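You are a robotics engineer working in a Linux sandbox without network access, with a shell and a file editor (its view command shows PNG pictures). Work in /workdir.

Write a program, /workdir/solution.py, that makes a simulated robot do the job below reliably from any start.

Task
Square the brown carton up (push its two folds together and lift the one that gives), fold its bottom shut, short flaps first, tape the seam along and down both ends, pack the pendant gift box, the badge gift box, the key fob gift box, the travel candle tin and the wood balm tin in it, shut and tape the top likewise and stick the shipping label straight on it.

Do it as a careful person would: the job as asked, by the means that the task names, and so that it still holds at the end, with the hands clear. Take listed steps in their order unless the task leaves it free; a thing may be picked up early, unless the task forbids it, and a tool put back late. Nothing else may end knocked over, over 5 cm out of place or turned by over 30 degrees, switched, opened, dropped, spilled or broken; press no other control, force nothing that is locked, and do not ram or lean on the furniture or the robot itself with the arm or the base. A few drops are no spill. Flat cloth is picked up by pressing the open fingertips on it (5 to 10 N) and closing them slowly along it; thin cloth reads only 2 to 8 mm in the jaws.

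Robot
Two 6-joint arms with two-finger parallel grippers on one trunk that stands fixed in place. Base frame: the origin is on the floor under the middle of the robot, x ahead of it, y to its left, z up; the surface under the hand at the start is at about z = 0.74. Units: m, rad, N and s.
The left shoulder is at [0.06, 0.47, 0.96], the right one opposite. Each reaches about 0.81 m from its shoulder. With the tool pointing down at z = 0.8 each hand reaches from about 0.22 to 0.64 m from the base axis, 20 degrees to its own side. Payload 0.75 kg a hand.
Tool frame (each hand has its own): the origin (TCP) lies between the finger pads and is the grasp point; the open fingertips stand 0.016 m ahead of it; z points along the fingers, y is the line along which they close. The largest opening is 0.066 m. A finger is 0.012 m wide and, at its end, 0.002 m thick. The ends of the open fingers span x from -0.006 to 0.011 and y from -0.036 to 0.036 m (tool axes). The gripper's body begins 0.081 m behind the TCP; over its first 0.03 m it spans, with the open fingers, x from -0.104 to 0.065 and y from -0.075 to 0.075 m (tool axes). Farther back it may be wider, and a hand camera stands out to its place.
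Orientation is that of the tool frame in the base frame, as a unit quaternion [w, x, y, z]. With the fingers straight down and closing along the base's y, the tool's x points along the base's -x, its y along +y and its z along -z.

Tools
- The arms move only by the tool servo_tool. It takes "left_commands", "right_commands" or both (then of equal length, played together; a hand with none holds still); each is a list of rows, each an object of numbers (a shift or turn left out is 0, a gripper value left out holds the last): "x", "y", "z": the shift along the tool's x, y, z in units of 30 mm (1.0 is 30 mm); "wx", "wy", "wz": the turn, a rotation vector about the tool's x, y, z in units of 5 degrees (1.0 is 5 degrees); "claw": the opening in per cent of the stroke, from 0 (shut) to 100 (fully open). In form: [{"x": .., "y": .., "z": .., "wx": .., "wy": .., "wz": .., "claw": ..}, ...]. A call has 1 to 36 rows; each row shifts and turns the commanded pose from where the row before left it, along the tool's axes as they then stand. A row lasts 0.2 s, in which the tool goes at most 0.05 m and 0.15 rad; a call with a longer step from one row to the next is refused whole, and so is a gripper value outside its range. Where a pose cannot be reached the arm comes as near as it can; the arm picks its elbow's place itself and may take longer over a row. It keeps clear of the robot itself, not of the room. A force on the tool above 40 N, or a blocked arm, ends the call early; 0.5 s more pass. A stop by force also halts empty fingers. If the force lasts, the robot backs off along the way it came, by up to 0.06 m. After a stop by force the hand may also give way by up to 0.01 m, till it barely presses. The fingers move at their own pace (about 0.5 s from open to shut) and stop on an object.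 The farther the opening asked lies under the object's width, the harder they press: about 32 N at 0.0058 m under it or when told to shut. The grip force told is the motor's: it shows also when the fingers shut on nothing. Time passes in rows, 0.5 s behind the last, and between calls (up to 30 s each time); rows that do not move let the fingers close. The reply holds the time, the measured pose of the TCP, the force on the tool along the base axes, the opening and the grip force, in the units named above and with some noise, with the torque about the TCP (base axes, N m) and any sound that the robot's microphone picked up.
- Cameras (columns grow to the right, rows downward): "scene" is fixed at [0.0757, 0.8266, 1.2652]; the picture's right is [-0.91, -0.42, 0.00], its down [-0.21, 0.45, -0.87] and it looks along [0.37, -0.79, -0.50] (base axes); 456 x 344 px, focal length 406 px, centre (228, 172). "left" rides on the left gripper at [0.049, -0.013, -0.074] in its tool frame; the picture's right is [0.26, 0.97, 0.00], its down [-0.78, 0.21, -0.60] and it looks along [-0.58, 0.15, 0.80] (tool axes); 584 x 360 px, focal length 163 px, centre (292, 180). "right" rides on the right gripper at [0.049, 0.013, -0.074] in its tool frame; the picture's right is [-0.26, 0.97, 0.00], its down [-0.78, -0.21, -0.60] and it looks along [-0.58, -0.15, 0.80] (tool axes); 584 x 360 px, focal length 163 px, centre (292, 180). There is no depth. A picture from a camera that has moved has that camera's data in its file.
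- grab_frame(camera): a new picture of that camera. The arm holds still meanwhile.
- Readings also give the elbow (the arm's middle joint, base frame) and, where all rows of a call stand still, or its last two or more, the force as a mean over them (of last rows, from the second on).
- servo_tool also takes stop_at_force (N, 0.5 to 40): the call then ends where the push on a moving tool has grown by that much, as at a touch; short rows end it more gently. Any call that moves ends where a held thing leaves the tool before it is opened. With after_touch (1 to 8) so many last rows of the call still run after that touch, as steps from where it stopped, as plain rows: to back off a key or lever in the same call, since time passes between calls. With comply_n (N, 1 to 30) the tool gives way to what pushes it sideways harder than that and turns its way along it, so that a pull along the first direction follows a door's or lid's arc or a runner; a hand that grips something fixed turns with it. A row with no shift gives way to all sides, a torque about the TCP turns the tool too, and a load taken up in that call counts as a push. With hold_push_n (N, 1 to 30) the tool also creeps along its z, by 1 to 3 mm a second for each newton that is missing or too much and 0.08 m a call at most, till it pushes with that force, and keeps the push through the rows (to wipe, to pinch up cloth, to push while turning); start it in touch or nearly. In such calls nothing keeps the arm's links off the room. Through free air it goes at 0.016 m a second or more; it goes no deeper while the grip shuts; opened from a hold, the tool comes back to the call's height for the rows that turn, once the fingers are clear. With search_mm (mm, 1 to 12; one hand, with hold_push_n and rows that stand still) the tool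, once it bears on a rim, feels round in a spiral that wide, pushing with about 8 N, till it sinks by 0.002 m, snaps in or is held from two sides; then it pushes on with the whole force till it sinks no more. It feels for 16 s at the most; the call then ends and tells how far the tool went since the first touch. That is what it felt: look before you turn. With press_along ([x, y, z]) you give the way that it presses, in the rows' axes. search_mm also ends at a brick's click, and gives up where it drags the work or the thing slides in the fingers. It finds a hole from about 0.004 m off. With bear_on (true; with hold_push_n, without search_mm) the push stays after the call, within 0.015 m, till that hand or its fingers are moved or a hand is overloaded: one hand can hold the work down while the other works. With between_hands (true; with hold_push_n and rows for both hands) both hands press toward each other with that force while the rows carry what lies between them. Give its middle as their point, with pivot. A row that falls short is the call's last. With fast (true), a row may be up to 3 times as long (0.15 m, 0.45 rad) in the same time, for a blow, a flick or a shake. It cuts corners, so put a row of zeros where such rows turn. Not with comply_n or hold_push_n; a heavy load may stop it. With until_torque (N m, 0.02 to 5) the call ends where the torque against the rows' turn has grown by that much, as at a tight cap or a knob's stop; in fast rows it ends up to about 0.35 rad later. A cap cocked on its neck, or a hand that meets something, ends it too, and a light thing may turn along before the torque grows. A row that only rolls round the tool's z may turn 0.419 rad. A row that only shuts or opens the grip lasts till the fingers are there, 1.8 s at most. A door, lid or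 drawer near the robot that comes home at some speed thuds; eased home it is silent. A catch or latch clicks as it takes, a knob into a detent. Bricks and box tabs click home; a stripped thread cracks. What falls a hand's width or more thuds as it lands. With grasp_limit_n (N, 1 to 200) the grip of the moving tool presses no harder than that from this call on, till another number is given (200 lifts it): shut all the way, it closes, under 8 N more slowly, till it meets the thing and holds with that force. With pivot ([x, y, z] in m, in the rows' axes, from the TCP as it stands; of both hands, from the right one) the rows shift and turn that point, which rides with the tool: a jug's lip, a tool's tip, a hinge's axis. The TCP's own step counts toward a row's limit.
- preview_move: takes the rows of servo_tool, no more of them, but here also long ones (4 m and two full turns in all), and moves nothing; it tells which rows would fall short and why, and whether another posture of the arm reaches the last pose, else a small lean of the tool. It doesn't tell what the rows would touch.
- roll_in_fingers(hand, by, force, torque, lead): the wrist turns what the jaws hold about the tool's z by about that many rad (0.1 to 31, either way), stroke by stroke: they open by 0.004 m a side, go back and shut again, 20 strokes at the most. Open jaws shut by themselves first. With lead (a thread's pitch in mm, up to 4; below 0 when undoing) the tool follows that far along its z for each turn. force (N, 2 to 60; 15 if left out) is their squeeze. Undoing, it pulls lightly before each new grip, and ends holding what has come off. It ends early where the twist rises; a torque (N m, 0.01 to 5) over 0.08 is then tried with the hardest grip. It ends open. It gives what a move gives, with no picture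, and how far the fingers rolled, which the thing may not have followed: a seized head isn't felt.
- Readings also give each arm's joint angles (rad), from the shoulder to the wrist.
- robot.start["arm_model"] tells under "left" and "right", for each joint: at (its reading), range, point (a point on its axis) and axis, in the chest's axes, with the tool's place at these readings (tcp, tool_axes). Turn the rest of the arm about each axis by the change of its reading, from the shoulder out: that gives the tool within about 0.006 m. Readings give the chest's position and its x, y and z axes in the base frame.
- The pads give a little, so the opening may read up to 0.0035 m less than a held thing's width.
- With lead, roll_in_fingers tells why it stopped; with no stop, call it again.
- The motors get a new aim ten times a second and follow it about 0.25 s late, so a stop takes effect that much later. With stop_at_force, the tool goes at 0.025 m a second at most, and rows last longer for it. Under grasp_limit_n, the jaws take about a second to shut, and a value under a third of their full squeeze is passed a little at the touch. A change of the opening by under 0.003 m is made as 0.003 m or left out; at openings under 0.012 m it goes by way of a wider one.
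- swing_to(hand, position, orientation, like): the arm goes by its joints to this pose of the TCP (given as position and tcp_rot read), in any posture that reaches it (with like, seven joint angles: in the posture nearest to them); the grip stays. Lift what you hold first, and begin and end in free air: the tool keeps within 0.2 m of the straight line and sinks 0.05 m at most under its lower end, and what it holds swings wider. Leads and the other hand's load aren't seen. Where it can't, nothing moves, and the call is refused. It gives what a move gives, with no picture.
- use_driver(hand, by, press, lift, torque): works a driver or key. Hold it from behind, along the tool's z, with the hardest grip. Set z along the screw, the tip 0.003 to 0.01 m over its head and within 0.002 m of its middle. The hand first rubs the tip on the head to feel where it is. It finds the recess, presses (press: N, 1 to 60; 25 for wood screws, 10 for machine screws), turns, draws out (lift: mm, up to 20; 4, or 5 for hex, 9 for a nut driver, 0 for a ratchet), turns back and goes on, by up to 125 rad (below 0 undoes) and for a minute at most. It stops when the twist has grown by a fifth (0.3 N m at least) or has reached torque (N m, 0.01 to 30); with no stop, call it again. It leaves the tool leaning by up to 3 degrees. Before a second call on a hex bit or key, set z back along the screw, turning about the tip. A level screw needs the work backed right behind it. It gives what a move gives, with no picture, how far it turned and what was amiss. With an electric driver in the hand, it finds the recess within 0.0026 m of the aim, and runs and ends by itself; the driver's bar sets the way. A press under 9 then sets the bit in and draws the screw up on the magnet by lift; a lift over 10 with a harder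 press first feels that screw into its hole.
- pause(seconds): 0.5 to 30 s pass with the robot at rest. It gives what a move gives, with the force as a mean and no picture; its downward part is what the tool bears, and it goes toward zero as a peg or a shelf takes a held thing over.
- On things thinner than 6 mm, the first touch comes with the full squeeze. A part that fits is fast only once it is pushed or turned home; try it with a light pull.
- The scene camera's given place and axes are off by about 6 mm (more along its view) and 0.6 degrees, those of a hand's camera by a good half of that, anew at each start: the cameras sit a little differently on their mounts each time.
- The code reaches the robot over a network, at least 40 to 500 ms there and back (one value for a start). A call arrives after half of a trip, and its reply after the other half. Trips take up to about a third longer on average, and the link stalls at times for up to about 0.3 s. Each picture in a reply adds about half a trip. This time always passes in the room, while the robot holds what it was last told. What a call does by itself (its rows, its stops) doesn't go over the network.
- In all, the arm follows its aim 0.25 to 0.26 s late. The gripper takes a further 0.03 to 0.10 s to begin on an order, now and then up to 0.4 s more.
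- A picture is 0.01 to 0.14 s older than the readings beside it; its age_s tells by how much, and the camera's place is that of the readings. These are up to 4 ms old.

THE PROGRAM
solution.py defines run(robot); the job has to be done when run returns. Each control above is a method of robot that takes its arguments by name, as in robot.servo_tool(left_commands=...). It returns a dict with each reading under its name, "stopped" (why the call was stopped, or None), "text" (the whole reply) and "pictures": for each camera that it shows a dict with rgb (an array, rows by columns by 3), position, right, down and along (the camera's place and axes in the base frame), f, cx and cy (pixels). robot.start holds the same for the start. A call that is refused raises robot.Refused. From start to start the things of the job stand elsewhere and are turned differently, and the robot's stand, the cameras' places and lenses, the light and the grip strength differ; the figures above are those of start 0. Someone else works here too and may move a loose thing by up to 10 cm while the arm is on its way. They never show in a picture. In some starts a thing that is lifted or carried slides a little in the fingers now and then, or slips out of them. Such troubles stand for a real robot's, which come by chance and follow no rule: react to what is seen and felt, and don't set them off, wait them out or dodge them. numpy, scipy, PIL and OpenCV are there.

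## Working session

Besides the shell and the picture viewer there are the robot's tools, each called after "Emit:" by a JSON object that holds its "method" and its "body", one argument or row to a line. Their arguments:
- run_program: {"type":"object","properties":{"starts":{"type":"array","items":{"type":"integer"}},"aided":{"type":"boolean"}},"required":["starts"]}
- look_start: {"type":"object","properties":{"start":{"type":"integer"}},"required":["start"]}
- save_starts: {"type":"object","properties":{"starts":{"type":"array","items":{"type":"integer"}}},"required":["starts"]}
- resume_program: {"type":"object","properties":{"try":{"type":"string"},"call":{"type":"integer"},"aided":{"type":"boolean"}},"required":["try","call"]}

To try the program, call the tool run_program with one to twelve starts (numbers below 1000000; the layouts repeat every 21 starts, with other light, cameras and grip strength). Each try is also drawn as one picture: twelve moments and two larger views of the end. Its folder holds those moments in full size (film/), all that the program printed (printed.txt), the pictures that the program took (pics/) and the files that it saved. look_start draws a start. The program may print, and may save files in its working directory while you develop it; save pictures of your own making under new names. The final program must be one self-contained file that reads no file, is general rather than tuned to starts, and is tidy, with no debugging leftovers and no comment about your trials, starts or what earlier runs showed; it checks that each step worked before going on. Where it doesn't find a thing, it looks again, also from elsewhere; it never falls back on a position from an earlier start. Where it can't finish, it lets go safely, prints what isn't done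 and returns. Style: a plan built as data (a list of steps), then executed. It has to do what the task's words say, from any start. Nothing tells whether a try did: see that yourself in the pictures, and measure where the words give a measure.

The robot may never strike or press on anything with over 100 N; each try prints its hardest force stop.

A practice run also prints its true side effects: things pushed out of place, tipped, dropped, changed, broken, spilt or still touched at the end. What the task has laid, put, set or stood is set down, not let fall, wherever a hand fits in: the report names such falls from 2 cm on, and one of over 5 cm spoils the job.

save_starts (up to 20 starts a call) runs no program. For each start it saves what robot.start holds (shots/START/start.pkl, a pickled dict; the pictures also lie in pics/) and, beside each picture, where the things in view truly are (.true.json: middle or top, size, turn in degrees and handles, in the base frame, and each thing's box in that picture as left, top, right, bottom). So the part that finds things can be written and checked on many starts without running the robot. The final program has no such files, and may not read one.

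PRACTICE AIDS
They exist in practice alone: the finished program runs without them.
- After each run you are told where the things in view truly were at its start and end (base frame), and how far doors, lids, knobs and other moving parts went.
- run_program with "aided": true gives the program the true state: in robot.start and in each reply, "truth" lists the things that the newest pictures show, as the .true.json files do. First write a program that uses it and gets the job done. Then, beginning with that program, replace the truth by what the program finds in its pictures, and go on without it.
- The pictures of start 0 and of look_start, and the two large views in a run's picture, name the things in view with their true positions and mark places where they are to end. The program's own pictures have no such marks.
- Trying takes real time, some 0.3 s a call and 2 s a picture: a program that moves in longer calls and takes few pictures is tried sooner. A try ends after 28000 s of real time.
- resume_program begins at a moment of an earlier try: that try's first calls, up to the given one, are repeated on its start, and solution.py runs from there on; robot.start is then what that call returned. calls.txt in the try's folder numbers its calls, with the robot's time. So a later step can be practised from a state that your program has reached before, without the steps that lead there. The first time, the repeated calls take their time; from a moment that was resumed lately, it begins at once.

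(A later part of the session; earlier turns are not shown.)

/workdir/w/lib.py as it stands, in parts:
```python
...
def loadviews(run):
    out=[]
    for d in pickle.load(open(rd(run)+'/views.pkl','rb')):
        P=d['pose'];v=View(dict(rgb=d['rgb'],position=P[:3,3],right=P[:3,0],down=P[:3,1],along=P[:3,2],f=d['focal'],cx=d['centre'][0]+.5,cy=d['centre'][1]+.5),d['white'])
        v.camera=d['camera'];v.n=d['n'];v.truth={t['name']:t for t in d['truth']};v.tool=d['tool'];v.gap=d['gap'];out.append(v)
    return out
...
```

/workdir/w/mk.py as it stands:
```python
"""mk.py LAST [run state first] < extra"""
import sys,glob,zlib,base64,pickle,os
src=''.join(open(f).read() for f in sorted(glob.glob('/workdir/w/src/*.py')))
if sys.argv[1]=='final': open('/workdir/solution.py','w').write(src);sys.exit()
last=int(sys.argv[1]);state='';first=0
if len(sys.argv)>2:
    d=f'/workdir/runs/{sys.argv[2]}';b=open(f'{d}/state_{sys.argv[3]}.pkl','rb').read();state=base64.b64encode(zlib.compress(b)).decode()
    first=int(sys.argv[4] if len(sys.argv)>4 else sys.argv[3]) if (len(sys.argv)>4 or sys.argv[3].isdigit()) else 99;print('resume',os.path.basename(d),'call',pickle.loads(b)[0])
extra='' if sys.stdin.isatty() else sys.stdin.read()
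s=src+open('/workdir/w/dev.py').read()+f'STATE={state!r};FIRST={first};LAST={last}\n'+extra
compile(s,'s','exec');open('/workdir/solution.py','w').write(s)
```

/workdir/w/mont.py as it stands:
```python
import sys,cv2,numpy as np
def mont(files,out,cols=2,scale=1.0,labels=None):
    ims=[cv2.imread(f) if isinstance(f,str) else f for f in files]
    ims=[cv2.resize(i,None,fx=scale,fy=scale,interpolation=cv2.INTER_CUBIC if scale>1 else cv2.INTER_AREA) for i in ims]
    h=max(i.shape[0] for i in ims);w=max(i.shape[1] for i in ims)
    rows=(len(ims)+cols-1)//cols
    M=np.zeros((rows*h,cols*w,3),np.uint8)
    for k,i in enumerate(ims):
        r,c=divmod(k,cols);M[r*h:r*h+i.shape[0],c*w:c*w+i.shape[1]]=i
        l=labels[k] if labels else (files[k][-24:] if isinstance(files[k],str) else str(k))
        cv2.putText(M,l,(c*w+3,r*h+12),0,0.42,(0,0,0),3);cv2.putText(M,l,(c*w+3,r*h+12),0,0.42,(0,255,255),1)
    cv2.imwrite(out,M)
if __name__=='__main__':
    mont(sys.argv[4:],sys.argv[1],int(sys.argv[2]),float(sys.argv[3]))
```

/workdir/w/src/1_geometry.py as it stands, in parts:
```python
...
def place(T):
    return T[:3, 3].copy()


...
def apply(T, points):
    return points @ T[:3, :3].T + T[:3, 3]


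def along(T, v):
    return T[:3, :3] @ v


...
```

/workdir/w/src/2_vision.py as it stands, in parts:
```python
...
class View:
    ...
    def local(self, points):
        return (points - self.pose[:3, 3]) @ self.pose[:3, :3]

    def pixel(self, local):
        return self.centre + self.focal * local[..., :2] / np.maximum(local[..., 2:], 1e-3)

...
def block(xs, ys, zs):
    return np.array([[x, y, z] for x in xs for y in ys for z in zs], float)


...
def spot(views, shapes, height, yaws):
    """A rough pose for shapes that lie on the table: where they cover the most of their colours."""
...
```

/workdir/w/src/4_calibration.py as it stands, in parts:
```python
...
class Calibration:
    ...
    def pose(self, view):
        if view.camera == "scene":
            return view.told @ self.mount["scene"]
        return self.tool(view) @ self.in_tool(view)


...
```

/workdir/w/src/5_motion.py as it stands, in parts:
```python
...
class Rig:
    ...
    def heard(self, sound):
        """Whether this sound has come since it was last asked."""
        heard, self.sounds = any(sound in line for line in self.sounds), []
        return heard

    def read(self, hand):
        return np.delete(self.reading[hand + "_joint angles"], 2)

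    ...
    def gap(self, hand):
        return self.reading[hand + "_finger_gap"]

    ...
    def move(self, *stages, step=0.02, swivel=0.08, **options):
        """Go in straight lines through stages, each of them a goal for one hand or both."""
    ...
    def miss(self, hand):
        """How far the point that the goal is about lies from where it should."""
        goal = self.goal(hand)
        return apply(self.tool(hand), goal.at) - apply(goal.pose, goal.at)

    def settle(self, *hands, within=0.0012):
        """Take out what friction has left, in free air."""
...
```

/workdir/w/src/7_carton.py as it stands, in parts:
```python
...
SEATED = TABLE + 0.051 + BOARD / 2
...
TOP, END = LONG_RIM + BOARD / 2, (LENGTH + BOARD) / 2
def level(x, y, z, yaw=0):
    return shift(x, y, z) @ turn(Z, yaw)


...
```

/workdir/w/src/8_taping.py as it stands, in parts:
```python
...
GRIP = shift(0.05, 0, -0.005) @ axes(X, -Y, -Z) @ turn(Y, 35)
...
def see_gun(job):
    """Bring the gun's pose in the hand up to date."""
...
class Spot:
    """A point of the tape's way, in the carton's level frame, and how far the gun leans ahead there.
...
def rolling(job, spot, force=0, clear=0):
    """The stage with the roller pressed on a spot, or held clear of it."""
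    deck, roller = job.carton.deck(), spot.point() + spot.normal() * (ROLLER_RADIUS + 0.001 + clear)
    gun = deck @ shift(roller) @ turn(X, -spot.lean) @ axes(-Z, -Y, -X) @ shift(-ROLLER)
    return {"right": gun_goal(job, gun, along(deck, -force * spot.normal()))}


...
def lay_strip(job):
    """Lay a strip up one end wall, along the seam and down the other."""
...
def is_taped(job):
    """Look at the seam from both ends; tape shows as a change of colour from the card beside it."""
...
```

```bash
cd /workdir; ls runs/090_start6/film | head -20; grep -n -i "slab" w/*.py /tmp/*.py | cut -c1-120 | head; python3 - <<'EOF'
exec(open('/workdir/w/lib.py').read())
V=loadviews('090_start6')
from PIL import Image
v=[v for v in V if v.camera=='scene'][0]
im=cv2.resize(v.rgb,None,fx=2,fy=2,interpolation=cv2.INTER_CUBIC)
for z,c in ((.74,(0,0,255)),(.80,(0,255,0)),(.86,(255,0,0))):
  for x in (.1,.165):
    P=np.array([(x,y,z) for y in np.linspace(-.4,.4,41)])
    for p in v.pixel(v.local(P)): cv2.circle(im,tuple(((p+.5)*2).astype(int).tolist()),1,c,-1)
Image.fromarray(im).save('/workdir/w/a.png')
EOF
```

```text
00_0s.png
01_58s.png
02_105s.png
03_159s.png
04_253s.png
05_394s.png
06_478s.png
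07_584s.png
08_683s.png
09_769s.png
10_952s.png
11_1071s.png
w/dry.py:50:            ph=max(phantom(h,q) for q in Q);m=min((Q-JOINT_LOW).min(),(JOINT_HIGH-Q).min());slab=B[B[:,0]<.1
w/dry.py:51:            w=[t_ for t_,c in((f'reach {r:.3f} phantom {ph:.0f}',ph>31),(f'margin {m:.2f}',m<.15),(f'q5 {abs
```

View /workdir/w/a.png

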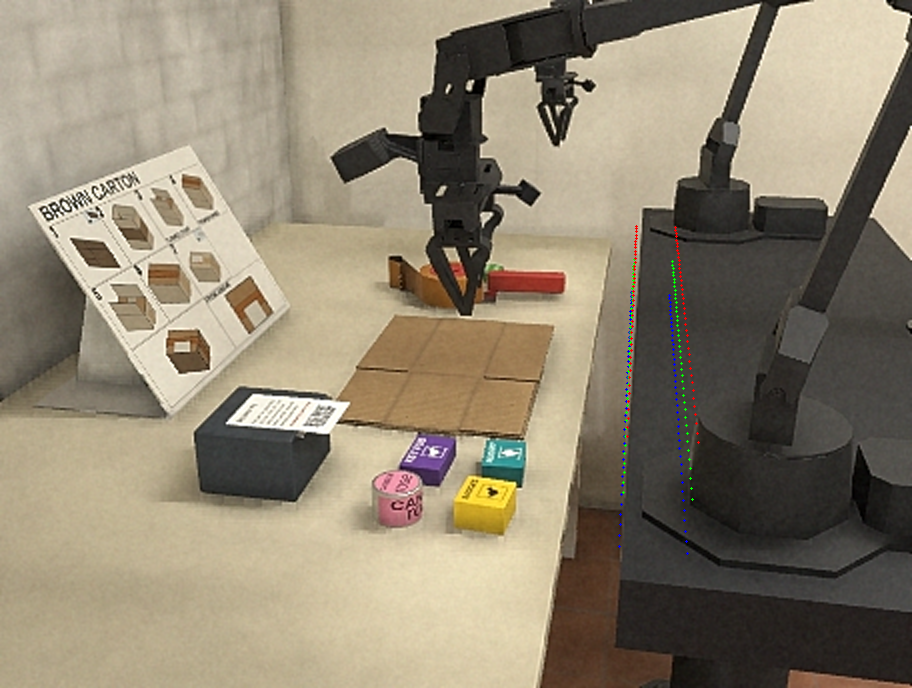

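```bash
cd /workdir; cat > /tmp/r.py <<'EOF'
exec(open('/workdir/w/lib.py').read())
def dense(xs,ys,zs): return block(*[np.linspace(a,b,2+int(abs(b-a)/.005)) for a,b in(xs,ys,zs)])
D={'rail':dense((-.02,.02),(-.078,.078),(-.071,-.096)),'cam':dense((.04,.062),(-.03,.03),(-.071,-.091)),'fin':dense((-.115,0),(-.02,.02),(-.094,-.139)),'neck':dense((-.03,.03),(-.03,.03),(-.096,-.2)),'wide':dense((-.02,.02),(-.072,.072),(-.14,-.175))}
class J: pass
job=J();job.gun_in_tool=inv(GRIP)
def gapto(P):
    d=np.c_[P[:,0]-.152,P[:,2]-.833];return (norm(np.maximum(d,0),axis=1)+np.minimum(d.max(1),0)).min()
for (x,y,yaw,L0) in ((.425,-.075,46,60),(.415,-.079,48,73),(.421,-.079,47,73),(.421,-.079,47,68)):
    job.carton=J();job.carton.deck=lambda:level(x,y,SEATED,yaw)
    for d,L,c in((.044,L0,0),(.044,L0,.008),(.047,(L0+35)/2,.016),(.05,35,.025)):
        g=rolling(job,Spot(END,TOP-d,180,L),clear=c)['right'].pose
        print(x,yaw,d,L,c,{k:round(gapto(apply(g,P))*1e3) for k,P in D.items()},'gun %.0f'%(gapto(apply(g@inv(GRIP),dense((-.058,.07),(-.01,.01),(-.016,.016))))*1e3))
EOF
python3 /tmp/r.py | sed 's/np.float64//g'; python3 - <<'EOF'
exec(open('/workdir/w/lib.py').read())
v=[v for v in loadviews('090_start6') if v.camera=='scene'][0]
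for name,px in(('near corner',(618,553)),('far corner',(643,209))):
  for z in(.82,.833,.845):
    uv=np.array(px)/2-.5;d=along(v.pose,np.r_[(uv-v.centre)/v.focal,1]);t=(z-v.pose[2,3])/d[2];print(name,z,(place(v.pose)+t*d).round(3))
EOF
```

```text
0.425 46 0.044 60 0 {'rail': 33, 'cam': 59, 'fin': 98, 'neck': 77, 'wide': 58} gun 103
0.425 46 0.044 60 0.008 {'rail': 33, 'cam': 57, 'fin': 98, 'neck': 77, 'wide': 58} gun 99
0.425 46 0.047 47.5 0.016 {'rail': 72, 'cam': 86, 'fin': 135, 'neck': 112, 'wide': 103} gun 125
0.425 46 0.05 35 0.025 {'rail': 107, 'cam': 111, 'fin': 166, 'neck': 140, 'wide': 142} gun 147
0.415 48 0.044 73 0 {'rail': -15, 'cam': 21, 'fin': 49, 'neck': 33, 'wide': 3} gun 53
0.415 48 0.044 73 0.008 {'rail': -15, 'cam': 21, 'fin': 49, 'neck': 33, 'wide': 3} gun 50
0.415 48 0.047 54.0 0.016 {'rail': 50, 'cam': 69, 'fin': 115, 'neck': 93, 'wide': 79} gun 98
0.415 48 0.05 35 0.025 {'rail': 106, 'cam': 107, 'fin': 164, 'neck': 139, 'wide': 142} gun 138
0.421 47 0.044 73 0 {'rail': -15, 'cam': 21, 'fin': 49, 'neck': 33, 'wide': 3} gun 56
0.421 47 0.044 73 0.008 {'rail': -15, 'cam': 21, 'fin': 49, 'neck': 33, 'wide': 3} gun 54
0.421 47 0.047 54.0 0.016 {'rail': 50, 'cam': 69, 'fin': 115, 'neck': 93, 'wide': 79} gun 104
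0.421 47 0.05 35 0.025 {'rail': 106, 'cam': 109, 'fin': 165, 'neck': 139, 'wide': 142} gun 143
0.421 47 0.044 68 0 {'rail': 4, 'cam': 35, 'fin': 69, 'neck': 51, 'wide': 24} gun 74
0.421 47 0.044 68 0.008 {'rail': 4, 'cam': 35, 'fin': 69, 'neck': 51, 'wide': 24} gun 71
0.421 47 0.047 51.5 0.016 {'rail': 59, 'cam': 75, 'fin': 123, 'neck': 100, 'wide': 88} gun 110
0.421 47 0.05 35 0.025 {'rail': 106, 'cam': 109, 'fin': 165, 'neck': 139, 'wide': 142} gun 143
near corner 0.82 [0.17 0.53 0.82]
near corner 0.833 [0.17 0.55 0.83]
near corner 0.845 [0.17 0.57 0.84]
far corner 0.82 [ 0.15 -0.7   0.82]
far corner 0.833 [ 0.15 -0.64  0.83]
far corner 0.845 [ 0.15 -0.59  0.84]
```

```bash
cd /workdir; cat > /tmp/e5.py <<'EOF'
LAST_EDGE=[Spot(END,TOP,f,l) for f,l in ((90,10),(120,27),(150,44),(180,60))]
LAST_WALL=[Spot(END,TOP-d,180,60) for d in (.007,.026,.044)]
_dab=dab
def prep(job,spot):
    rig=job.rig;rig.move(rolling(job,spot,clear=0.008),step=0.01,swivel=0.06);see_gun(job);rig.move(rolling(job,spot,clear=0.008));rig.settle("right");rig.heard("rip")
def rep_(job,tag):
    rig=job.rig;r=rig.heard("rip");print(tag,'g%.1f z%.0f'%(rig.gap('right')*1e3,rig.miss('right')[2]*1e3),'RIP' if r else '',end=' | ');return r
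def tap(job,spot,f):
    prep(job,spot);job.rig.move(rolling(job,spot,clear=.002),rolling(job,spot,f),rolling(job,spot,clear=.004),rolling(job,spot,clear=.008),step=.04);return rep_(job,'tap%g'%f)
def slid(job,spot,f):
    a,b=replace(spot,height=spot.height+.005),replace(spot,height=spot.height-.004)
    prep(job,a);job.rig.move(rolling(job,a,1),rolling(job,replace(spot,height=spot.height+.002),f),rolling(job,b,f),step=.002);r=rep_(job,'slid%g'%f);job.rig.move(rolling(job,b,clear=.008),step=.008);return r
def dab(job,spot):
    if spot.facing<100: return _dab(job,spot)
    k=LAST_WALL.index(spot);print('\ncell',k,end=' ')
    T=[(tap,3),(tap,5),(tap,7),(tap,9)];S=[(slid,2),(slid,3),(slid,4),(slid,5)]
    for m,f in (T+S,S+T,T[1:]+S)[k]:
        if m(job,spot,f): break
def extra(job):
    lay_strip(job);print('taped',is_taped(job))
EOF
python3 w/mk.py 4 100_start9 5 < /tmp/e5.py
```

```text
resume 100_start9 call 152
```

```bash
cd /workdir; ls runs | tail -8; wc -l w/src/*; cat /tmp/e5.py
```

```text
099_start12
099_start3
100_start11
100_start12
100_start22
100_start3
100_start31
100_start9
  177 w/src/1_geometry.py
  227 w/src/2_vision.py
  139 w/src/3_things.py
   50 w/src/4_calibration.py
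  219 w/src/5_motion.py
  246 w/src/6_setup.py
  168 w/src/7_carton.py
  239 w/src/8_taping.py
  102 w/src/8a_packing.py
  120 w/src/8b_label.py
   76 w/src/9_plan.py
 1763 total
LAST_EDGE=[Spot(END,TOP,f,l) for f,l in ((90,10),(120,27),(150,44),(180,60))]
LAST_WALL=[Spot(END,TOP-d,180,60) for d in (.007,.026,.044)]
_dab=dab
def prep(job,spot):
    rig=job.rig;rig.move(rolling(job,spot,clear=0.008),step=0.01,swivel=0.06);see_gun(job);rig.move(rolling(job,spot,clear=0.008));rig.settle("right");rig.heard("rip")
def rep_(job,tag):
    rig=job.rig;r=rig.heard("rip");print(tag,'g%.1f z%.0f'%(rig.gap('right')*1e3,rig.miss('right')[2]*1e3),'RIP' if r else '',end=' | ');return r
def tap(job,spot,f):
    prep(job,spot);job.rig.move(rolling(job,spot,clear=.002),rolling(job,spot,f),rolling(job,spot,clear=.004),rolling(job,spot,clear=.008),step=.04);return rep_(job,'tap%g'%f)
def slid(job,spot,f):
    a,b=replace(spot,height=spot.height+.005),replace(spot,height=spot.height-.004)
    prep(job,a);job.rig.move(rolling(job,a,1),rolling(job,replace(spot,height=spot.height+.002),f),rolling(job,b,f),step=.002);r=rep_(job,'slid%g'%f);job.rig.move(rolling(job,b,clear=.008),step=.008);return r
def dab(job,spot):
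    if spot.facing<100: return _dab(job,spot)
    k=LAST_WALL.index(spot);print('\ncell',k,end=' ')
    T=[(tap,3),(tap,5),(tap,7),(tap,9)];S=[(slid,2),(slid,3),(slid,4),(slid,5)]
    for m,f in (T+S,S+T,T[1:]+S)[k]:
        if m(job,spot,f): break
def extra(job):
    lay_strip(job);print('taped',is_taped(job))
```

```bash
cd /workdir; cat w/src/8_taping.py
```

```text
# ---------------------------------------------------------------- taping

GRIP = shift(0.05, 0, -0.005) @ axes(X, -Y, -Z) @ turn(Y, 35)
GUN_HULL = np.vstack([drum(*ROLLER[:2], ROLLER_RADIUS, (-0.029, 0.025))[0], TAPE_ROLL.corners,
                      block((0.06, 0.2), (-0.02, 0.03), (-0.029,))])


def gun_goal(job, gun, push=0 * Z):
    """The right hand's goal that puts the gun at this pose.

    A gun that has cocked in the jaws is left so, and only its roller is brought to its place.
    """
    cocked = turn_about(ROLLER, Z, -np.degrees(np.arcsin(job.gun_in_tool[1, 0])))
    return Goal(gun @ cocked @ inv(job.gun_in_tool), np.array(push, float), apply(job.gun_in_tool, ROLLER))


def reared(lying, t, lift=0):
    """The gun on its way from lying flat (t = 0) to standing on its roller (t = 1).

    It swings to the right of the forearm's line meanwhile, to keep the wrist from passing through straight.
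    """
    swing = np.clip(heading(place(lying) - SHOULDER["right"]) - 33 - heading(lying[:3, 0]), -50, -10)
    gun = lying @ turn_about(HUB, Z, swing * t) @ shift(ROLLER) @ turn(Y, 45 * t) @ turn(X, 55 * t ** 3) @ shift(-ROLLER)
    return shift(0, 0, TABLE + lift - apply(gun, GUN_HULL)[:, 2].min()) @ gun


def see_gun(job):
    """Bring the gun's pose in the hand up to date."""
    rig, known = job.rig, job.gun_in_tool
    if rig.gap("right") < 0.012:
        raise Trouble("the tape gun has slipped from the hand")
    result = fit_world([rig.look("right")], [HANDLE_AND_HUB], lambda x: rig.tool("right") @ nudge(x) @ known,
                       (0.003, 0.002, 0.003, 0.02, 0.08, 0.08), reaches=(40, 30, 20, 12, 6, 4, 4))
    if result.hits < 40:
        raise Trouble("the tape gun is not in the hand as it should be")
    job.gun_in_tool = nudge(result.x) @ known


def take_gun(job):
    """Grip the handle and rear the gun up on its roller, since it would twist out if lifted flat."""
    rig, arm = job.rig, job.rig.arms["right"]
    lying = approach(job, "right", GUN, lambda pose: Goal(shift(0.09 * Z) @ pose @ GRIP))
    if job.gun_home is None or apart(lying, job.gun_home)[0] > 0.03:
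        job.gun_home = lying
    rig.move({"right": Goal(shift(0.03 * Z) @ lying @ GRIP)}, claw=62)
    rig.settle("right")
    rig.move({"right": Goal(lying @ GRIP)}, step=0.01)
    rig.settle("right")
    rig.grip("right", 0)
    if not 0.015 < rig.gap("right") < 0.026:
        raise Trouble("the hand has missed the tape gun")
    job.gun_in_tool, job.put_back["right"] = inv(rig.tool("right")) @ lying, put_gun_back
    see_gun(job)
    arm.weight, arm.weight_at = GUN_WEIGHT / 2, apply(job.gun_in_tool, GUN_BALANCE)
    rig.move(*[{"right": gun_goal(job, reared(lying, t, 0.002 * t))} for t in np.linspace(0.1, 1, 10)], swivel=0.05)
    arm.weight = GUN_WEIGHT
    rig.move({"right": gun_goal(job, reared(lying, 1, 0.05))})
    see_gun(job)


def put_gun_back(job):
    rig, arm, lying = job.rig, job.rig.arms["right"], job.gun_home
    see_gun(job)
    rig.move({"right": gun_goal(job, reared(lying, 1, 0.05))}, step=0.025)
    see_gun(job)
    rig.move({"right": gun_goal(job, reared(lying, 1, 0.002))}, step=0.012)
    arm.weight = GUN_WEIGHT / 2
    rig.move(*[{"right": gun_goal(job, reared(lying, t, 0.002 * t))} for t in np.linspace(0.9, 0.1, 9)], swivel=0.05)
    see_gun(job)
    rig.move({"right": gun_goal(job, lying)}, swivel=0.05)
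    arm.weight = 0
    job.put_back.clear()
    rig.grip("right", 70)
    rig.nudge(right=vec(-0.01, 0, 0.09))


@dataclass(frozen=True)
class Spot:
    """A point of the tape's way, in the carton's level frame, and how far the gun leans ahead there.

    `facing` is 0 on the first end wall, 90 on top and 180 on the last.
    """
    along_seam: float
    height: float
    facing: float
    lean: float

    def point(self):
        return vec(0, self.along_seam, self.height)

    def normal(self):
        return vec(0, -cos(self.facing), sin(self.facing))


FIRST_WALL = [Spot(-END, TOP - depth, 0, lean) for depth, lean in ((0.044, -56), (0.026, -62), (0.008, -64))]
FIRST_EDGE = [Spot(-END, TOP, facing, lean) for facing, lean in ((0, -62), (30, -42), (60, -21), (90, 0))]
SEAM = [Spot(s, TOP, 90, max(0, 100 * s)) for s in np.linspace(-0.1, 0.1, 11)]
LAST_EDGE = [Spot(END, TOP, facing, lean) for facing, lean in ((90, 10), (120, 31), (150, 52), (180, 73))]
LAST_WALL = [Spot(END, TOP - depth, 180, 73) for depth in (0.007, 0.026, 0.044)]


def rolling(job, spot, force=0, clear=0):
    """The stage with the roller pressed on a spot, or held clear of it."""
    deck, roller = job.carton.deck(), spot.point() + spot.normal() * (ROLLER_RADIUS + 0.001 + clear)
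    gun = deck @ shift(roller) @ turn(X, -spot.lean) @ axes(-Z, -Y, -X) @ shift(-ROLLER)
    return {"right": gun_goal(job, gun, along(deck, -force * spot.normal()))}


def dab(job, spot):
    """Press the roller on a spot of a wall till the tape is heard to run or the gun gives in the jaws."""
    rig = job.rig
    rig.move(rolling(job, spot, clear=0.008), step=0.01, swivel=0.06)
    see_gun(job)
    rig.move(rolling(job, spot, clear=0.008))
    rig.settle("right")
    rig.heard("rip")
    gap, aim = rig.gap("right"), spot
    for force in (1, 2, 3, 3, 4, 4, 5, 5, 6, 7):
        rig.move(rolling(job, aim, force), step=0.004)
        too_high = aim.height + rig.miss("right")[2] - spot.height
        if rig.heard("rip"):
            break
        if rig.gap("right") > gap + 0.0004:
            print('COCK', end='')
            break
        aim = replace(aim, height=aim.height - 0.6 * too_high)
    print("%.0f/f%d" % ((TOP - spot.height - too_high) * 1e3, force), end=" ")
    rig.move(rolling(job, aim), rolling(job, aim, clear=0.008), step=0.008)


def stroke(job, spots):
    """Roll the tape on along the top."""
    rig = job.rig
    rig.move(rolling(job, spots[0], clear=0.008), step=0.015)
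    see_gun(job)
    rig.move(rolling(job, spots[0], clear=0.008))
    rig.settle("right")
    rig.move(rolling(job, spots[0]), rolling(job, spots[0], 6), step=0.004)
    rig.move(*[rolling(job, spot, 6) for spot in spots[1:]], step=0.007)
    rig.move(rolling(job, spots[-1]), rolling(job, spots[-1], clear=0.008), step=0.008)


def hold_seam(job):
    """Press both long flaps down, one with each finger of the left hand."""
    rig, deck = job.rig, job.carton.deck()

    def holding(height, force=0):
        way = pointing(vec(0, -sin(36), -cos(36)), Y)
        return {"left": tip(vec(0, 0.07, TOP + height), way, -Z * force).moved(deck)}

    rig.travel(holding(0.1), claw=90)
    rig.move(holding(0.06))
    rig.settle("left")
    rig.move(holding(0.04, 4), holding(0.002, 12), holding(0.002, 22), step=0.008)
    if abs(rig.miss("left")[2]) > 0.012:
        raise Trouble("the long flaps do not lie flat")


def hold_flap(job):
    """Move the left hand out of the gun's way, to press on the far flap alone."""
    rig, deck = job.rig, job.carton.deck()

    def holding(height, force=0):
        way = pointing(tilted(DOWN, 50, 48)[:3, 2], -X)
        return {"left": tip(vec(0.058, 0.02, TOP + height), way, -Z * force).moved(deck)}

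    rig.nudge(left=along(deck, vec(0, 0, 0.001)))
    rig.nudge(left=along(deck, vec(0.01, 0.03, 0.05)))
    rig.travel(holding(0.05), claw=0)
    rig.move(holding(0.002), holding(0.002, 18), step=0.012)


def cut(job):
    """Tip the gun back, so that the tape lies over the blade, and draw it away till the tape parts."""
    rig, spot = job.rig, Spot(END, TOP - 0.05, 180, 35)
    rig.heard("snap")
    rig.move(rolling(job, spot, clear=0.025), step=0.01, swivel=0.05)
    for height in (0.05, 0.08, 0.11):
        rig.move(rolling(job, replace(spot, height=TOP + height), clear=0.025), step=0.015)
        if rig.heard("snap"):
            return


def lay_strip(job):
    """Lay a strip up one end wall, along the seam and down the other."""
    rig, waiting = job.rig, Spot(-END - 0.06, TOP + 0.02, 90, 0)
    locate(job, GUN, ["right"])
    hold_seam(job)
    take_gun(job)
    rig.move(rolling(job, waiting), step=0.025)
    rig.move(rolling(job, FIRST_WALL[0], clear=0.025), step=0.025)
    for spot in FIRST_WALL:
        dab(job, spot)
    rig.move(*[rolling(job, spot, clear=0.01) for spot in FIRST_EDGE], swivel=0.035)
    stroke(job, SEAM[:6])
    hold_flap(job)
    stroke(job, SEAM[4:])
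    rig.move(*[rolling(job, spot, clear=0.01) for spot in LAST_EDGE], swivel=0.06)
    for spot in LAST_WALL:
        dab(job, spot)
    cut(job)
    rig.nudge(left=Z * 0.001)
    rig.nudge(left=vec(0, 0.1, 0.06))
    rig.travel({"left": REST})
    rig.move(rolling(job, SEAM[5], clear=0.04), rolling(job, waiting), step=0.025)
    put_gun_back(job)
    rig.travel({"right": REST}, claw=100)


def is_taped(job):
    """Look at the seam from both ends; tape shows as a change of colour from the card beside it."""
    watch(job)
    views = track(job, HANDS, [job.carton.folded(LONG, angle) for angle in (90, 49)], flaps=(5, 0))
    if job.carton.long_flaps().min() < 80:
        return False
    rig, deck = job.rig, job.carton.deck()
    rig.travel({"left": tip(vec(0, 0.16, 0.1), pointing(vec(0, -0.4, -1), -Z)).moved(deck),
                "right": tip(vec(0, -0.17, 0.1), pointing(vec(0.5, 0.5, -1), -Z)).moved(deck)})
    views += [rig.look(hand) for hand in HANDS]
    watch(job)

    def taped(spot, view):
        point = spot.point() - Z * 0.006 * (spot.facing != 90)
        if along(deck, spot.normal()) @ unit(place(view.pose) - apply(deck, point)) < 0.15:
            return False
        pixels = view.pixel(view.local(apply(deck, point + block((-0.045, -0.012, 0.012, 0.045), (0,), (0,)))))[None]
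        colours = np.array([sample(image, pixels)[0] for image in (view.u, view.v, np.log(view.bright))])
        change = norm(colours[:, 1:3].mean(1) - colours[:, ::3].mean(1))
        return change > 0.15 and colours[2].min() > -1.2

    return all([any([taped(spot, view) for view in views]) for spot in FIRST_WALL + SEAM + LAST_WALL])


def tape(job):
    lay_strip(job)
    if not is_taped(job):
        raise Trouble("the tape does not stick all the way")
```

Emit:
{"method": "resume_program", "body": {
  "try": "100_start9",
  "call": 152,
  "aided": true
}}

```text
start 9: the program ran to its end; ended at 529 s after 197 calls; force stops 5, the hardest at 40 N; side effects: none; picture: runs/101_start9/film.png
truly, at the start (base frame, m): brown carton middle [0.425, 0.105, 0.742], turned -90.0 degrees; pendant gift box middle [0.31, 0.295, 0.753], turned -86.0 degrees; brown carton inside top [0.38, 0.105, 0.818], turned -90.0 degrees; badge gift box middle [0.315, 0.39, 0.756], turned -96.0 degrees; key fob gift box middle [0.395, 0.3, 0.751], turned -93.0 degrees; travel candle tin middle [0.405, 0.4, 0.759], turned -90.0 degrees; wood balm tin middle [0.435, -0.39, 0.752], turned -90.0 degrees; shipping label middle [0.54, 0.34, 0.815], turned -90.0 degrees; brown carton back bottom flap middle [0.336, -0.045, 0.751], turned to 0.0 degrees (shut 90.0, open 0.0); brown carton front bottom flap middle [0.336, 0.105, 0.742], turned to 0.0 degrees (shut 90.0, open 0.0); brown carton back wall middle [0.425, -0.045, 0.751], turned to 178.0 degrees (shut 90.0, open 0.0); brown carton left bottom flap middle [0.34, 0.14, 0.748], turned to 0.0 degrees (shut 90.0, open 0.0); brown carton left wall middle [0.425, 0.14, 0.748], turned to 2.0 degrees (shut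 90.0, open 0.0); brown carton back top flap middle [0.514, -0.045, 0.751], turned to 0.0 degrees (shut 90.0, open 0.0); label feeder middle [0.566, 0.34, 0.777], turned -90.0 degrees; brown carton front top flap middle [0.514, 0.105, 0.742], turned to 0.0 degrees (shut 90.0, open 0.0)
truly, at the end (base frame, m): brown carton middle [0.368, -0.136, 0.866], turned -41.0 degrees; pendant gift box middle [0.31, 0.295, 0.753], turned -86.0 degrees; brown carton inside top [0.418, -0.078, 0.911], turned -41.0 degrees; badge gift box middle [0.315, 0.39, 0.756], turned -96.0 degrees; key fob gift box middle [0.395, 0.3, 0.751], turned -93.0 degrees; travel candle tin middle [0.405, 0.4, 0.759], turned -90.0 degrees; wood balm tin middle [0.435, -0.39, 0.752], turned -90.0 degrees; shipping label middle [0.54, 0.34, 0.815], turned -90.0 degrees; brown carton front bottom flap middle [0.393, -0.107, 0.917], turned to 90.4 degrees (shut 90.0, open 0.0); brown carton right bottom flap middle [0.478, -0.127, 0.906], turned to 100.5 degrees (shut 90.0, open 0.0); brown carton left bottom flap middle [0.363, -0.032, 0.906], turned to 101.1 degrees (shut 90.0, open 0.0); brown carton left wall middle [0.336, -0.007, 0.866], turned to 87.5 degrees (shut 90.0, open 0.0); brown carton right wall middle [0.505, -0.153, 0.866], turned to 87.5 degrees (shut 90.0, open 0.0); brown carton back bottom flap middle [0.448, -0.053, 0.917], turned to 90.6 degrees (shut 90.0, open 0.0); brown carton back wall middle [0.473, -0.024, 0.866], turned to 92.5 degrees (shut 90.0, open 0.0); brown carton front top flap middle [0.368, -0.136, 0.778], turned to 0.2 degrees (shut 90.0, open 0.0)
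truly, parts that move: brown carton back bottom flap turns from 90 (shut) to 0 (open) degrees: 0 at the start, -1.5 to 90.6 on the way, 90.6 at the end; brown carton front bottom flap turns from 90 (shut) to 0 (open) degrees: 0 at the start, -1.5 to 90.6 on the way, 90.4 at the end; brown carton back wall turns from 90 (shut) to 0 (open) degrees: 178 at the start, 45 to 178 on the way, 92.5 at the end; brown carton left bottom flap turns from 90 (shut) to 0 (open) degrees: 0 at the start, 0 to 172 on the way, 101.1 at the end; brown carton left wall turns from 90 (shut) to 0 (open) degrees: 2 at the start, 2 to 135 on the way, 87.5 at the end; brown carton back top flap turns from 90 (shut) to 0 (open) degrees: 0 at the start, -1.2 to 1.5 on the way, 1.3 at the end; brown carton front top flap turns from 90 (shut) to 0 (open) degrees: 0 at the start, -0.2 to 5.3 on the way, 0.2 at the end; brown carton left top flap turns from 90 (shut) to 0 (open) degrees: 0 at the start, 0 to 0 on the way, -0 at the end
    # 177 STOP row 1 (right hand): the force on the tool passed its limit at 40 N (the re
    # 181 STOP row 1 (right hand): the force on the tool passed its limit at 40 N (the re
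44/f3 25/f3     # 209 STOP row 2 (right hand): the force on the tool passed its limit at 40 N (the re
    # 212 STOP row 2 (right hand): the force on the tool passed its limit at 40 N (the re
-24/f4     # 217 STOP row 5 (right hand): the force on the tool passed its limit at 40 N (the re

cell 0 tap3 g22.0 z-1  | tap5 g22.0 z2  | tap7 g23.0 z7  | tap9 g24.8 z4 RIP | 
cell 1 slid2 g24.8 z2  | slid3 g24.5 z0  | slid4 g24.8 z2  | slid5 g25.0 z3  | tap3 g25.0 z4  | tap5 g25.0 z1  | tap7 g25.3 z1  | tap9 g26.0 z2  | 
cell 2 tap5 g26.0 z2 RIP |  m0.92taped True
```

```bash
cd /workdir; cat w/src/5_motion.py; cat w/src/9_plan.py
```

```text
# ---------------------------------------------------------------- motion

STIFFNESS = vec(75, 250, 220, 75, 150, 13)            # N m / rad
FRICTION = vec(1.8, 13.0, 8.0, 4.0, 4.0, 3.8) / 1000  # rad that a joint trails its command
SAG = vec(0, 0.045, 0.016, 0.113, 0.13, 0)            # rad / m of the hand's lever
TIP = vec(0.003, 0, 0.016)
FINGER = 0.033


@dataclass
class Goal:
    """A true pose of the tool, and the force that it is to push with at a point of the tool."""
    pose: np.ndarray
    push: np.ndarray = field(default_factory=lambda: np.zeros(3))
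    at: np.ndarray = field(default_factory=TIP.copy)

    def moved(self, T):
        return replace(self, pose=T @ self.pose, push=along(T, self.push))

    def toward(self, other, t):
        pose = blend(self.pose @ shift(other.at), other.pose @ shift(other.at), t) @ shift(-other.at)
        return Goal(pose, (1 - t) * self.push + t * other.push, other.at)


def tip(point, way, push=0 * Z, at=TIP):
    """The goal that brings the fingertips (or the tool's point `at`) to a point."""
    return Goal(shift(point) @ attitude(way) @ shift(-at), np.array(push, float), at)


class Arm:
    """Turns true joint angles into commands that allow for offsets, friction, sag and loads."""

    def __init__(self, hand, read):
        self.hand = hand
        self.offset = np.zeros(6)
        self.weight, self.weight_at = 0, np.zeros(3)
        self.anchor(read)

    def anchor(self, q):
        self.q = self.strained = q
        self.goal = Goal(forward(self.hand, q))
        self.sent = forward(self.hand, q - self.offset)
        self.slack, self.trim = np.zeros(6), np.zeros(6)

    def solve(self, pose, near=None):
        q = inverse(self.hand, pose, self.q if near is None else near)
        read = q - self.offset
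        if apart(forward(self.hand, q), pose)[0] > 0.004 or (read < JOINT_LOW).any() or (read > JOINT_HIGH).any():
            raise Trouble(f"the {self.hand} arm cannot reach {place(pose).round(2)}")
        return q

    def command(self, q, goal):
        load = torques(self.hand, q, goal.at, goal.push) + torques(self.hand, q, self.weight_at, Z * self.weight)
        strained = q + self.trim + load / STIFFNESS
        self.slack = np.clip(self.slack + (strained - self.strained) / 0.0015, -1, 1)
        self.q, self.goal, self.strained = q, goal, strained
        lift = SAG * torques(self.hand, q, -Z * 0.12, Z)
        return forward(self.hand, strained - self.offset + self.slack * FRICTION + lift)

    def row(self, pose):
        step, self.sent = inv(self.sent) @ pose, pose
        values = np.r_[place(step) / 0.03, np.degrees(rotvec(step)) / 5]
        return dict(zip(("x", "y", "z", "wx", "wy", "wz"), values.tolist()))


class Rig:
    """The robot's arms, cameras and microphone."""

    def __init__(self, robot):
        self.robot, self.reading, self.sounds = robot, robot.start, []
        self.calibration = Calibration()
        self.arms = {hand: Arm(hand, self.read(hand)) for hand in HANDS}
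        self.whites = {name: View(picture).white for name, picture in robot.start["pictures"].items()}

    def call(self, tool, **arguments):
        reply = getattr(self.robot, tool)(**arguments)
        self.sounds += [line for line in reply["text"].splitlines() if line.startswith("heard")]
        if "left_position" in reply:
            self.reading = reply
        return reply

    def heard(self, sound):
        """Whether this sound has come since it was last asked."""
        heard, self.sounds = any(sound in line for line in self.sounds), []
        return heard

    def read(self, hand):
        return np.delete(self.reading[hand + "_joint angles"], 2)

    def joints(self, hand):
        return self.read(hand) + self.arms[hand].offset

    def tool(self, hand):
        return forward(hand, self.joints(hand))

    def goal(self, hand):
        return self.arms[hand].goal

    def gap(self, hand):
        return self.reading[hand + "_finger_gap"]

    def adopt(self, calibration):
        self.calibration = calibration
        for hand, arm in self.arms.items():
            change, arm.offset = calibration.offset[hand] - arm.offset, calibration.offset[hand]
            arm.q, arm.strained = arm.q + change, arm.strained + change
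            arm.goal = Goal(forward(hand, arm.q))

    def look(self, camera):
        view = View(self.call("grab_frame", camera=camera)["pictures"][camera], self.whites[camera])
        view.camera = camera
        if camera in HANDS:
            view.joints = self.read(camera)
            view.in_tool = inv(forward(camera, view.joints)) @ view.told
        view.pose = self.calibration.pose(view)
        return view

    def send(self, tracks, claw, **options):
        """Send tracks as rows; returns why the robot stopped, if it did."""
        poses = {hand: [self.arms[hand].command(*step) for step in track] for hand, track in tracks.items()}
        rows = {hand: [] for hand in tracks}
        for step in zip(*poses.values()):
            ends = {hand: (self.arms[hand].sent, pose) for hand, pose in zip(poses, step)}
            parts = int(max(max(np.divide(apart(*pair), (0.045, 0.14))) for pair in ends.values())) + 1
            for hand, pair in ends.items():
                rows[hand] += [self.arms[hand].row(blend(*pair, (k + 1) / parts)) for k in range(parts)]
        for hand, opening in claw.items():
            if opening is not None:
                rows[hand][0]["claw"] = float(opening)
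        for first in range(0, max(map(len, rows.values())), 36):
            commands = {hand + "_commands": rows[hand][first:first + 36] for hand in rows}
            reply = self.call("servo_tool", **commands, **options)
            if reply["stopped"] or "out of reach" in reply["text"]:
                return reply["stopped"] or "a pose is out of reach"

    def play(self, tracks, claw=None, **options):
        """Play, for each hand, a list of (joint angles, goal); the lists are equally long.

        Joint friction alone can read as a force stop, so a move is taken up again while it gets on.
        """
        claw = claw if isinstance(claw, dict) else dict.fromkeys(tracks, claw)
        idle, stalls = {hand: (arm.q, arm.goal) for hand, arm in self.arms.items()}, 0
        while why := self.send(tracks, claw, **options):
            for hand in HANDS:
                self.swing(hand, self.joints(hand))
            distances = sum(norm([q - self.joints(hand) for q, _ in track], axis=1) for hand, track in tracks.items())
            stalls += distances.argmin() < 2
            if stalls > 3:
                raise Blocked(why)
            tracks = {hand: tracks.get(hand, [idle[hand]] * len(distances))[distances.argmin():] for hand in HANDS}

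    def move(self, *stages, step=0.02, swivel=0.08, **options):
        """Go in straight lines through stages, each of them a goal for one hand or both."""
        tracks = {hand: [(self.arms[hand].q, self.goal(hand))] for hand in stages[0]}
        for stage in stages:
            n = int(max(max(np.divide(apart(tracks[h][-1][1].pose, stage[h].pose), (step, swivel))) for h in tracks)) + 1
            for hand, track in tracks.items():
                q, start = track[-1]
                for k in range(n):
                    goal = start.toward(stage[hand], (k + 1) / n)
                    track.append((self.arms[hand].solve(goal.pose, q), goal))
        self.play({hand: track[1:] for hand, track in tracks.items()}, **options)

    def travel(self, *stages, step=0.035, swivel=0.12, **options):
        """Go through free air by the joints; a stage gives each hand a goal or joint angles."""
        tracks = {hand: [self.arms[hand].q] for hand in stages[0]}
        for stage in stages:
            ends, n = {}, 1
            for hand, track in tracks.items():
                end = stage[hand]
                ends[hand] = self.arms[hand].solve(end.pose, track[-1]) if isinstance(end, Goal) else np.array(end)
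                poses = [forward(hand, q) for q in np.linspace(track[-1], ends[hand], 11)]
                n = max(n, 1 + int(10 * max(max(np.divide(apart(*p), (step, swivel))) for p in zip(poses, poses[1:]))))
            for hand, track in tracks.items():
                track += list(np.linspace(track[-1], ends[hand], n + 1)[1:])
        for hand in tracks:
            self.arms[hand].trim = np.zeros(6)
        self.play({h: [(q, Goal(forward(h, q))) for q in track[1:]] for h, track in tracks.items()}, **options)

    def swing(self, hand, q):
        """A joint move by the robot itself: it can flip the wrist, and it sets the command anew."""
        arm = self.arms[hand]
        arm.anchor(q)
        arm.sent = arm.command(q, arm.goal)
        for _ in range(2):
            why = self.call("swing_to", hand=hand, position=place(arm.sent).tolist(),
                            orientation=np.roll(Rotation.from_matrix(arm.sent[:3, :3]).as_quat(), 1).tolist(),
                            like=np.insert(q - arm.offset, 2, 0).tolist())["stopped"]
            if not why:
                return
        arm.anchor(self.joints(hand))
        raise Blocked(why)

    def hold(self, *hands, **options):
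        self.play({hand: [(self.arms[hand].q, self.goal(hand))] for hand in hands}, **options)

    def grip(self, hand, opening, limit=200):
        self.hold(hand, claw=opening, grasp_limit_n=limit)

    def miss(self, hand):
        """How far the point that the goal is about lies from where it should."""
        goal = self.goal(hand)
        return apply(self.tool(hand), goal.at) - apply(goal.pose, goal.at)

    def settle(self, *hands, within=0.0012):
        """Take out what friction has left, in free air."""
        for _ in range(3):
            astray = [hand for hand in hands if norm(self.miss(hand)) > within]
            if not astray:
                return
            for hand in astray:
                self.arms[hand].trim += 0.7 * (self.arms[hand].q - self.joints(hand))
            self.hold(*astray)

    def nudge(self, step=0.02, claw=None, **shifts):
        """Shift hands from their goals, and end their push."""
        self.move({h: Goal(shift(d) @ self.goal(h).pose) for h, d in shifts.items()}, step=step, claw=claw)



# ---------------------------------------------------------------- the plan

LABEL_PLACE = level(0.031, 0, TOP, 180)
PLAN = [
    ("look round and calibrate the arms", survey),
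    ("square the carton up", square_up),
    ("stand it bottom up", roll, 0, 90, (-0.035, 0.032, 0.008), level(0.385, 0, STANDING), -Z),
    ("fold the bottom's short flaps", fold_short_flaps, level(0.415, -0.079, STANDING, 48)),
    ("fold the bottom's long flaps", fold_long_flaps),
    ("tape the bottom", tape),
    ("turn the carton straight", slew, level(0.41, 0, STANDING)),
    ("lay it on its side", roll, 90, 0, (-0.035, 0.028, 0), level(0.345, 0.02, ON_ITS_SIDE), X),
    ("stand it on its bottom", roll, 9, -81, (0.026, 0.034, 0), level(0.36, 0.045, SEATED), Z),
    ("open the top wide", spread_long_flaps),
    ("pack the pendant gift box", pack, PENDANT, level(0.036, 0, FLOOR)),
    ("pack the badge gift box", pack, BADGE, level(-0.036, 0, FLOOR, 180)),
    ("pack the key fob gift box", pack, KEY_FOB, level(-0.028, 0, FLOOR + 2 * BADGE.height, 180)),
    ("pack the travel candle tin", pack, CANDLE, level(0.04, 0, FLOOR + 2 * PENDANT.height)),
    ("pack the wood balm tin", pack, BALM, level(-0.019, 0.004, FLOOR + 2 * (BADGE.height + KEY_FOB.height), 90)),
    ("fold the top's short flaps", fold_short_flaps, level(0.415, -0.079, SEATED, 48)),
    ("fold the top's long flaps", fold_long_flaps),
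    ("tape the top", tape),
    ("lay the label on", lay_label, LABEL_PLACE),
    ("press the label down", press_label, LABEL_PLACE),
]


def withdraw(job, hand):
    """Open a hand where it is, lift it clear of the work and bring it to rest."""
    rig = job.rig
    rig.arms[hand].weight = 0
    rig.swing(hand, rig.joints(hand))
    rig.grip(hand, 100)
    with suppress(Trouble):
        rig.nudge(**{hand: along(rig.goal(hand).pose, -0.015 * Z)})
        while rig.goal(hand).pose[2, 3] < 1:
            rig.nudge(**{hand: 0.04 * Z})
    rig.swing(hand, vec(*REST))


def let_go(job):
    """Put back what the hands hold, and bring them clear; a hand that holds nothing goes first."""
    put_back = dict(job.put_back)
    for hand in sorted(HANDS, key=lambda hand: hand in put_back):
        with suppress(Trouble, job.rig.robot.Refused):
            if hand in put_back:
                put_back[hand](job)
        with suppress(Trouble, job.rig.robot.Refused):
            withdraw(job, hand)
    job.put_back.clear()


def carry_out(job, name, action, *arguments):
    """Try a step up to three times; tells whether it worked."""
    for attempt in range(3):
        try:
            if attempt and job.carton is not None and job.carton.squared > 30:
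                watch(job)
                track(job, squared=3, flaps=(8, 0))
            action(job, *arguments)
            return True
        except (Trouble, job.rig.robot.Refused) as why:
            print(f"Could not {name}: {why}."); failed(job, why)
            let_go(job)
    return False


def run(robot):
    job = Job(robot)
    for number, step in enumerate(PLAN):
        if not carry_out(job, *step):
            print("Not done:", "; ".join(name for name, *_ in PLAN[number:]))
            return
    print("The carton is packed, taped and labelled.")
```

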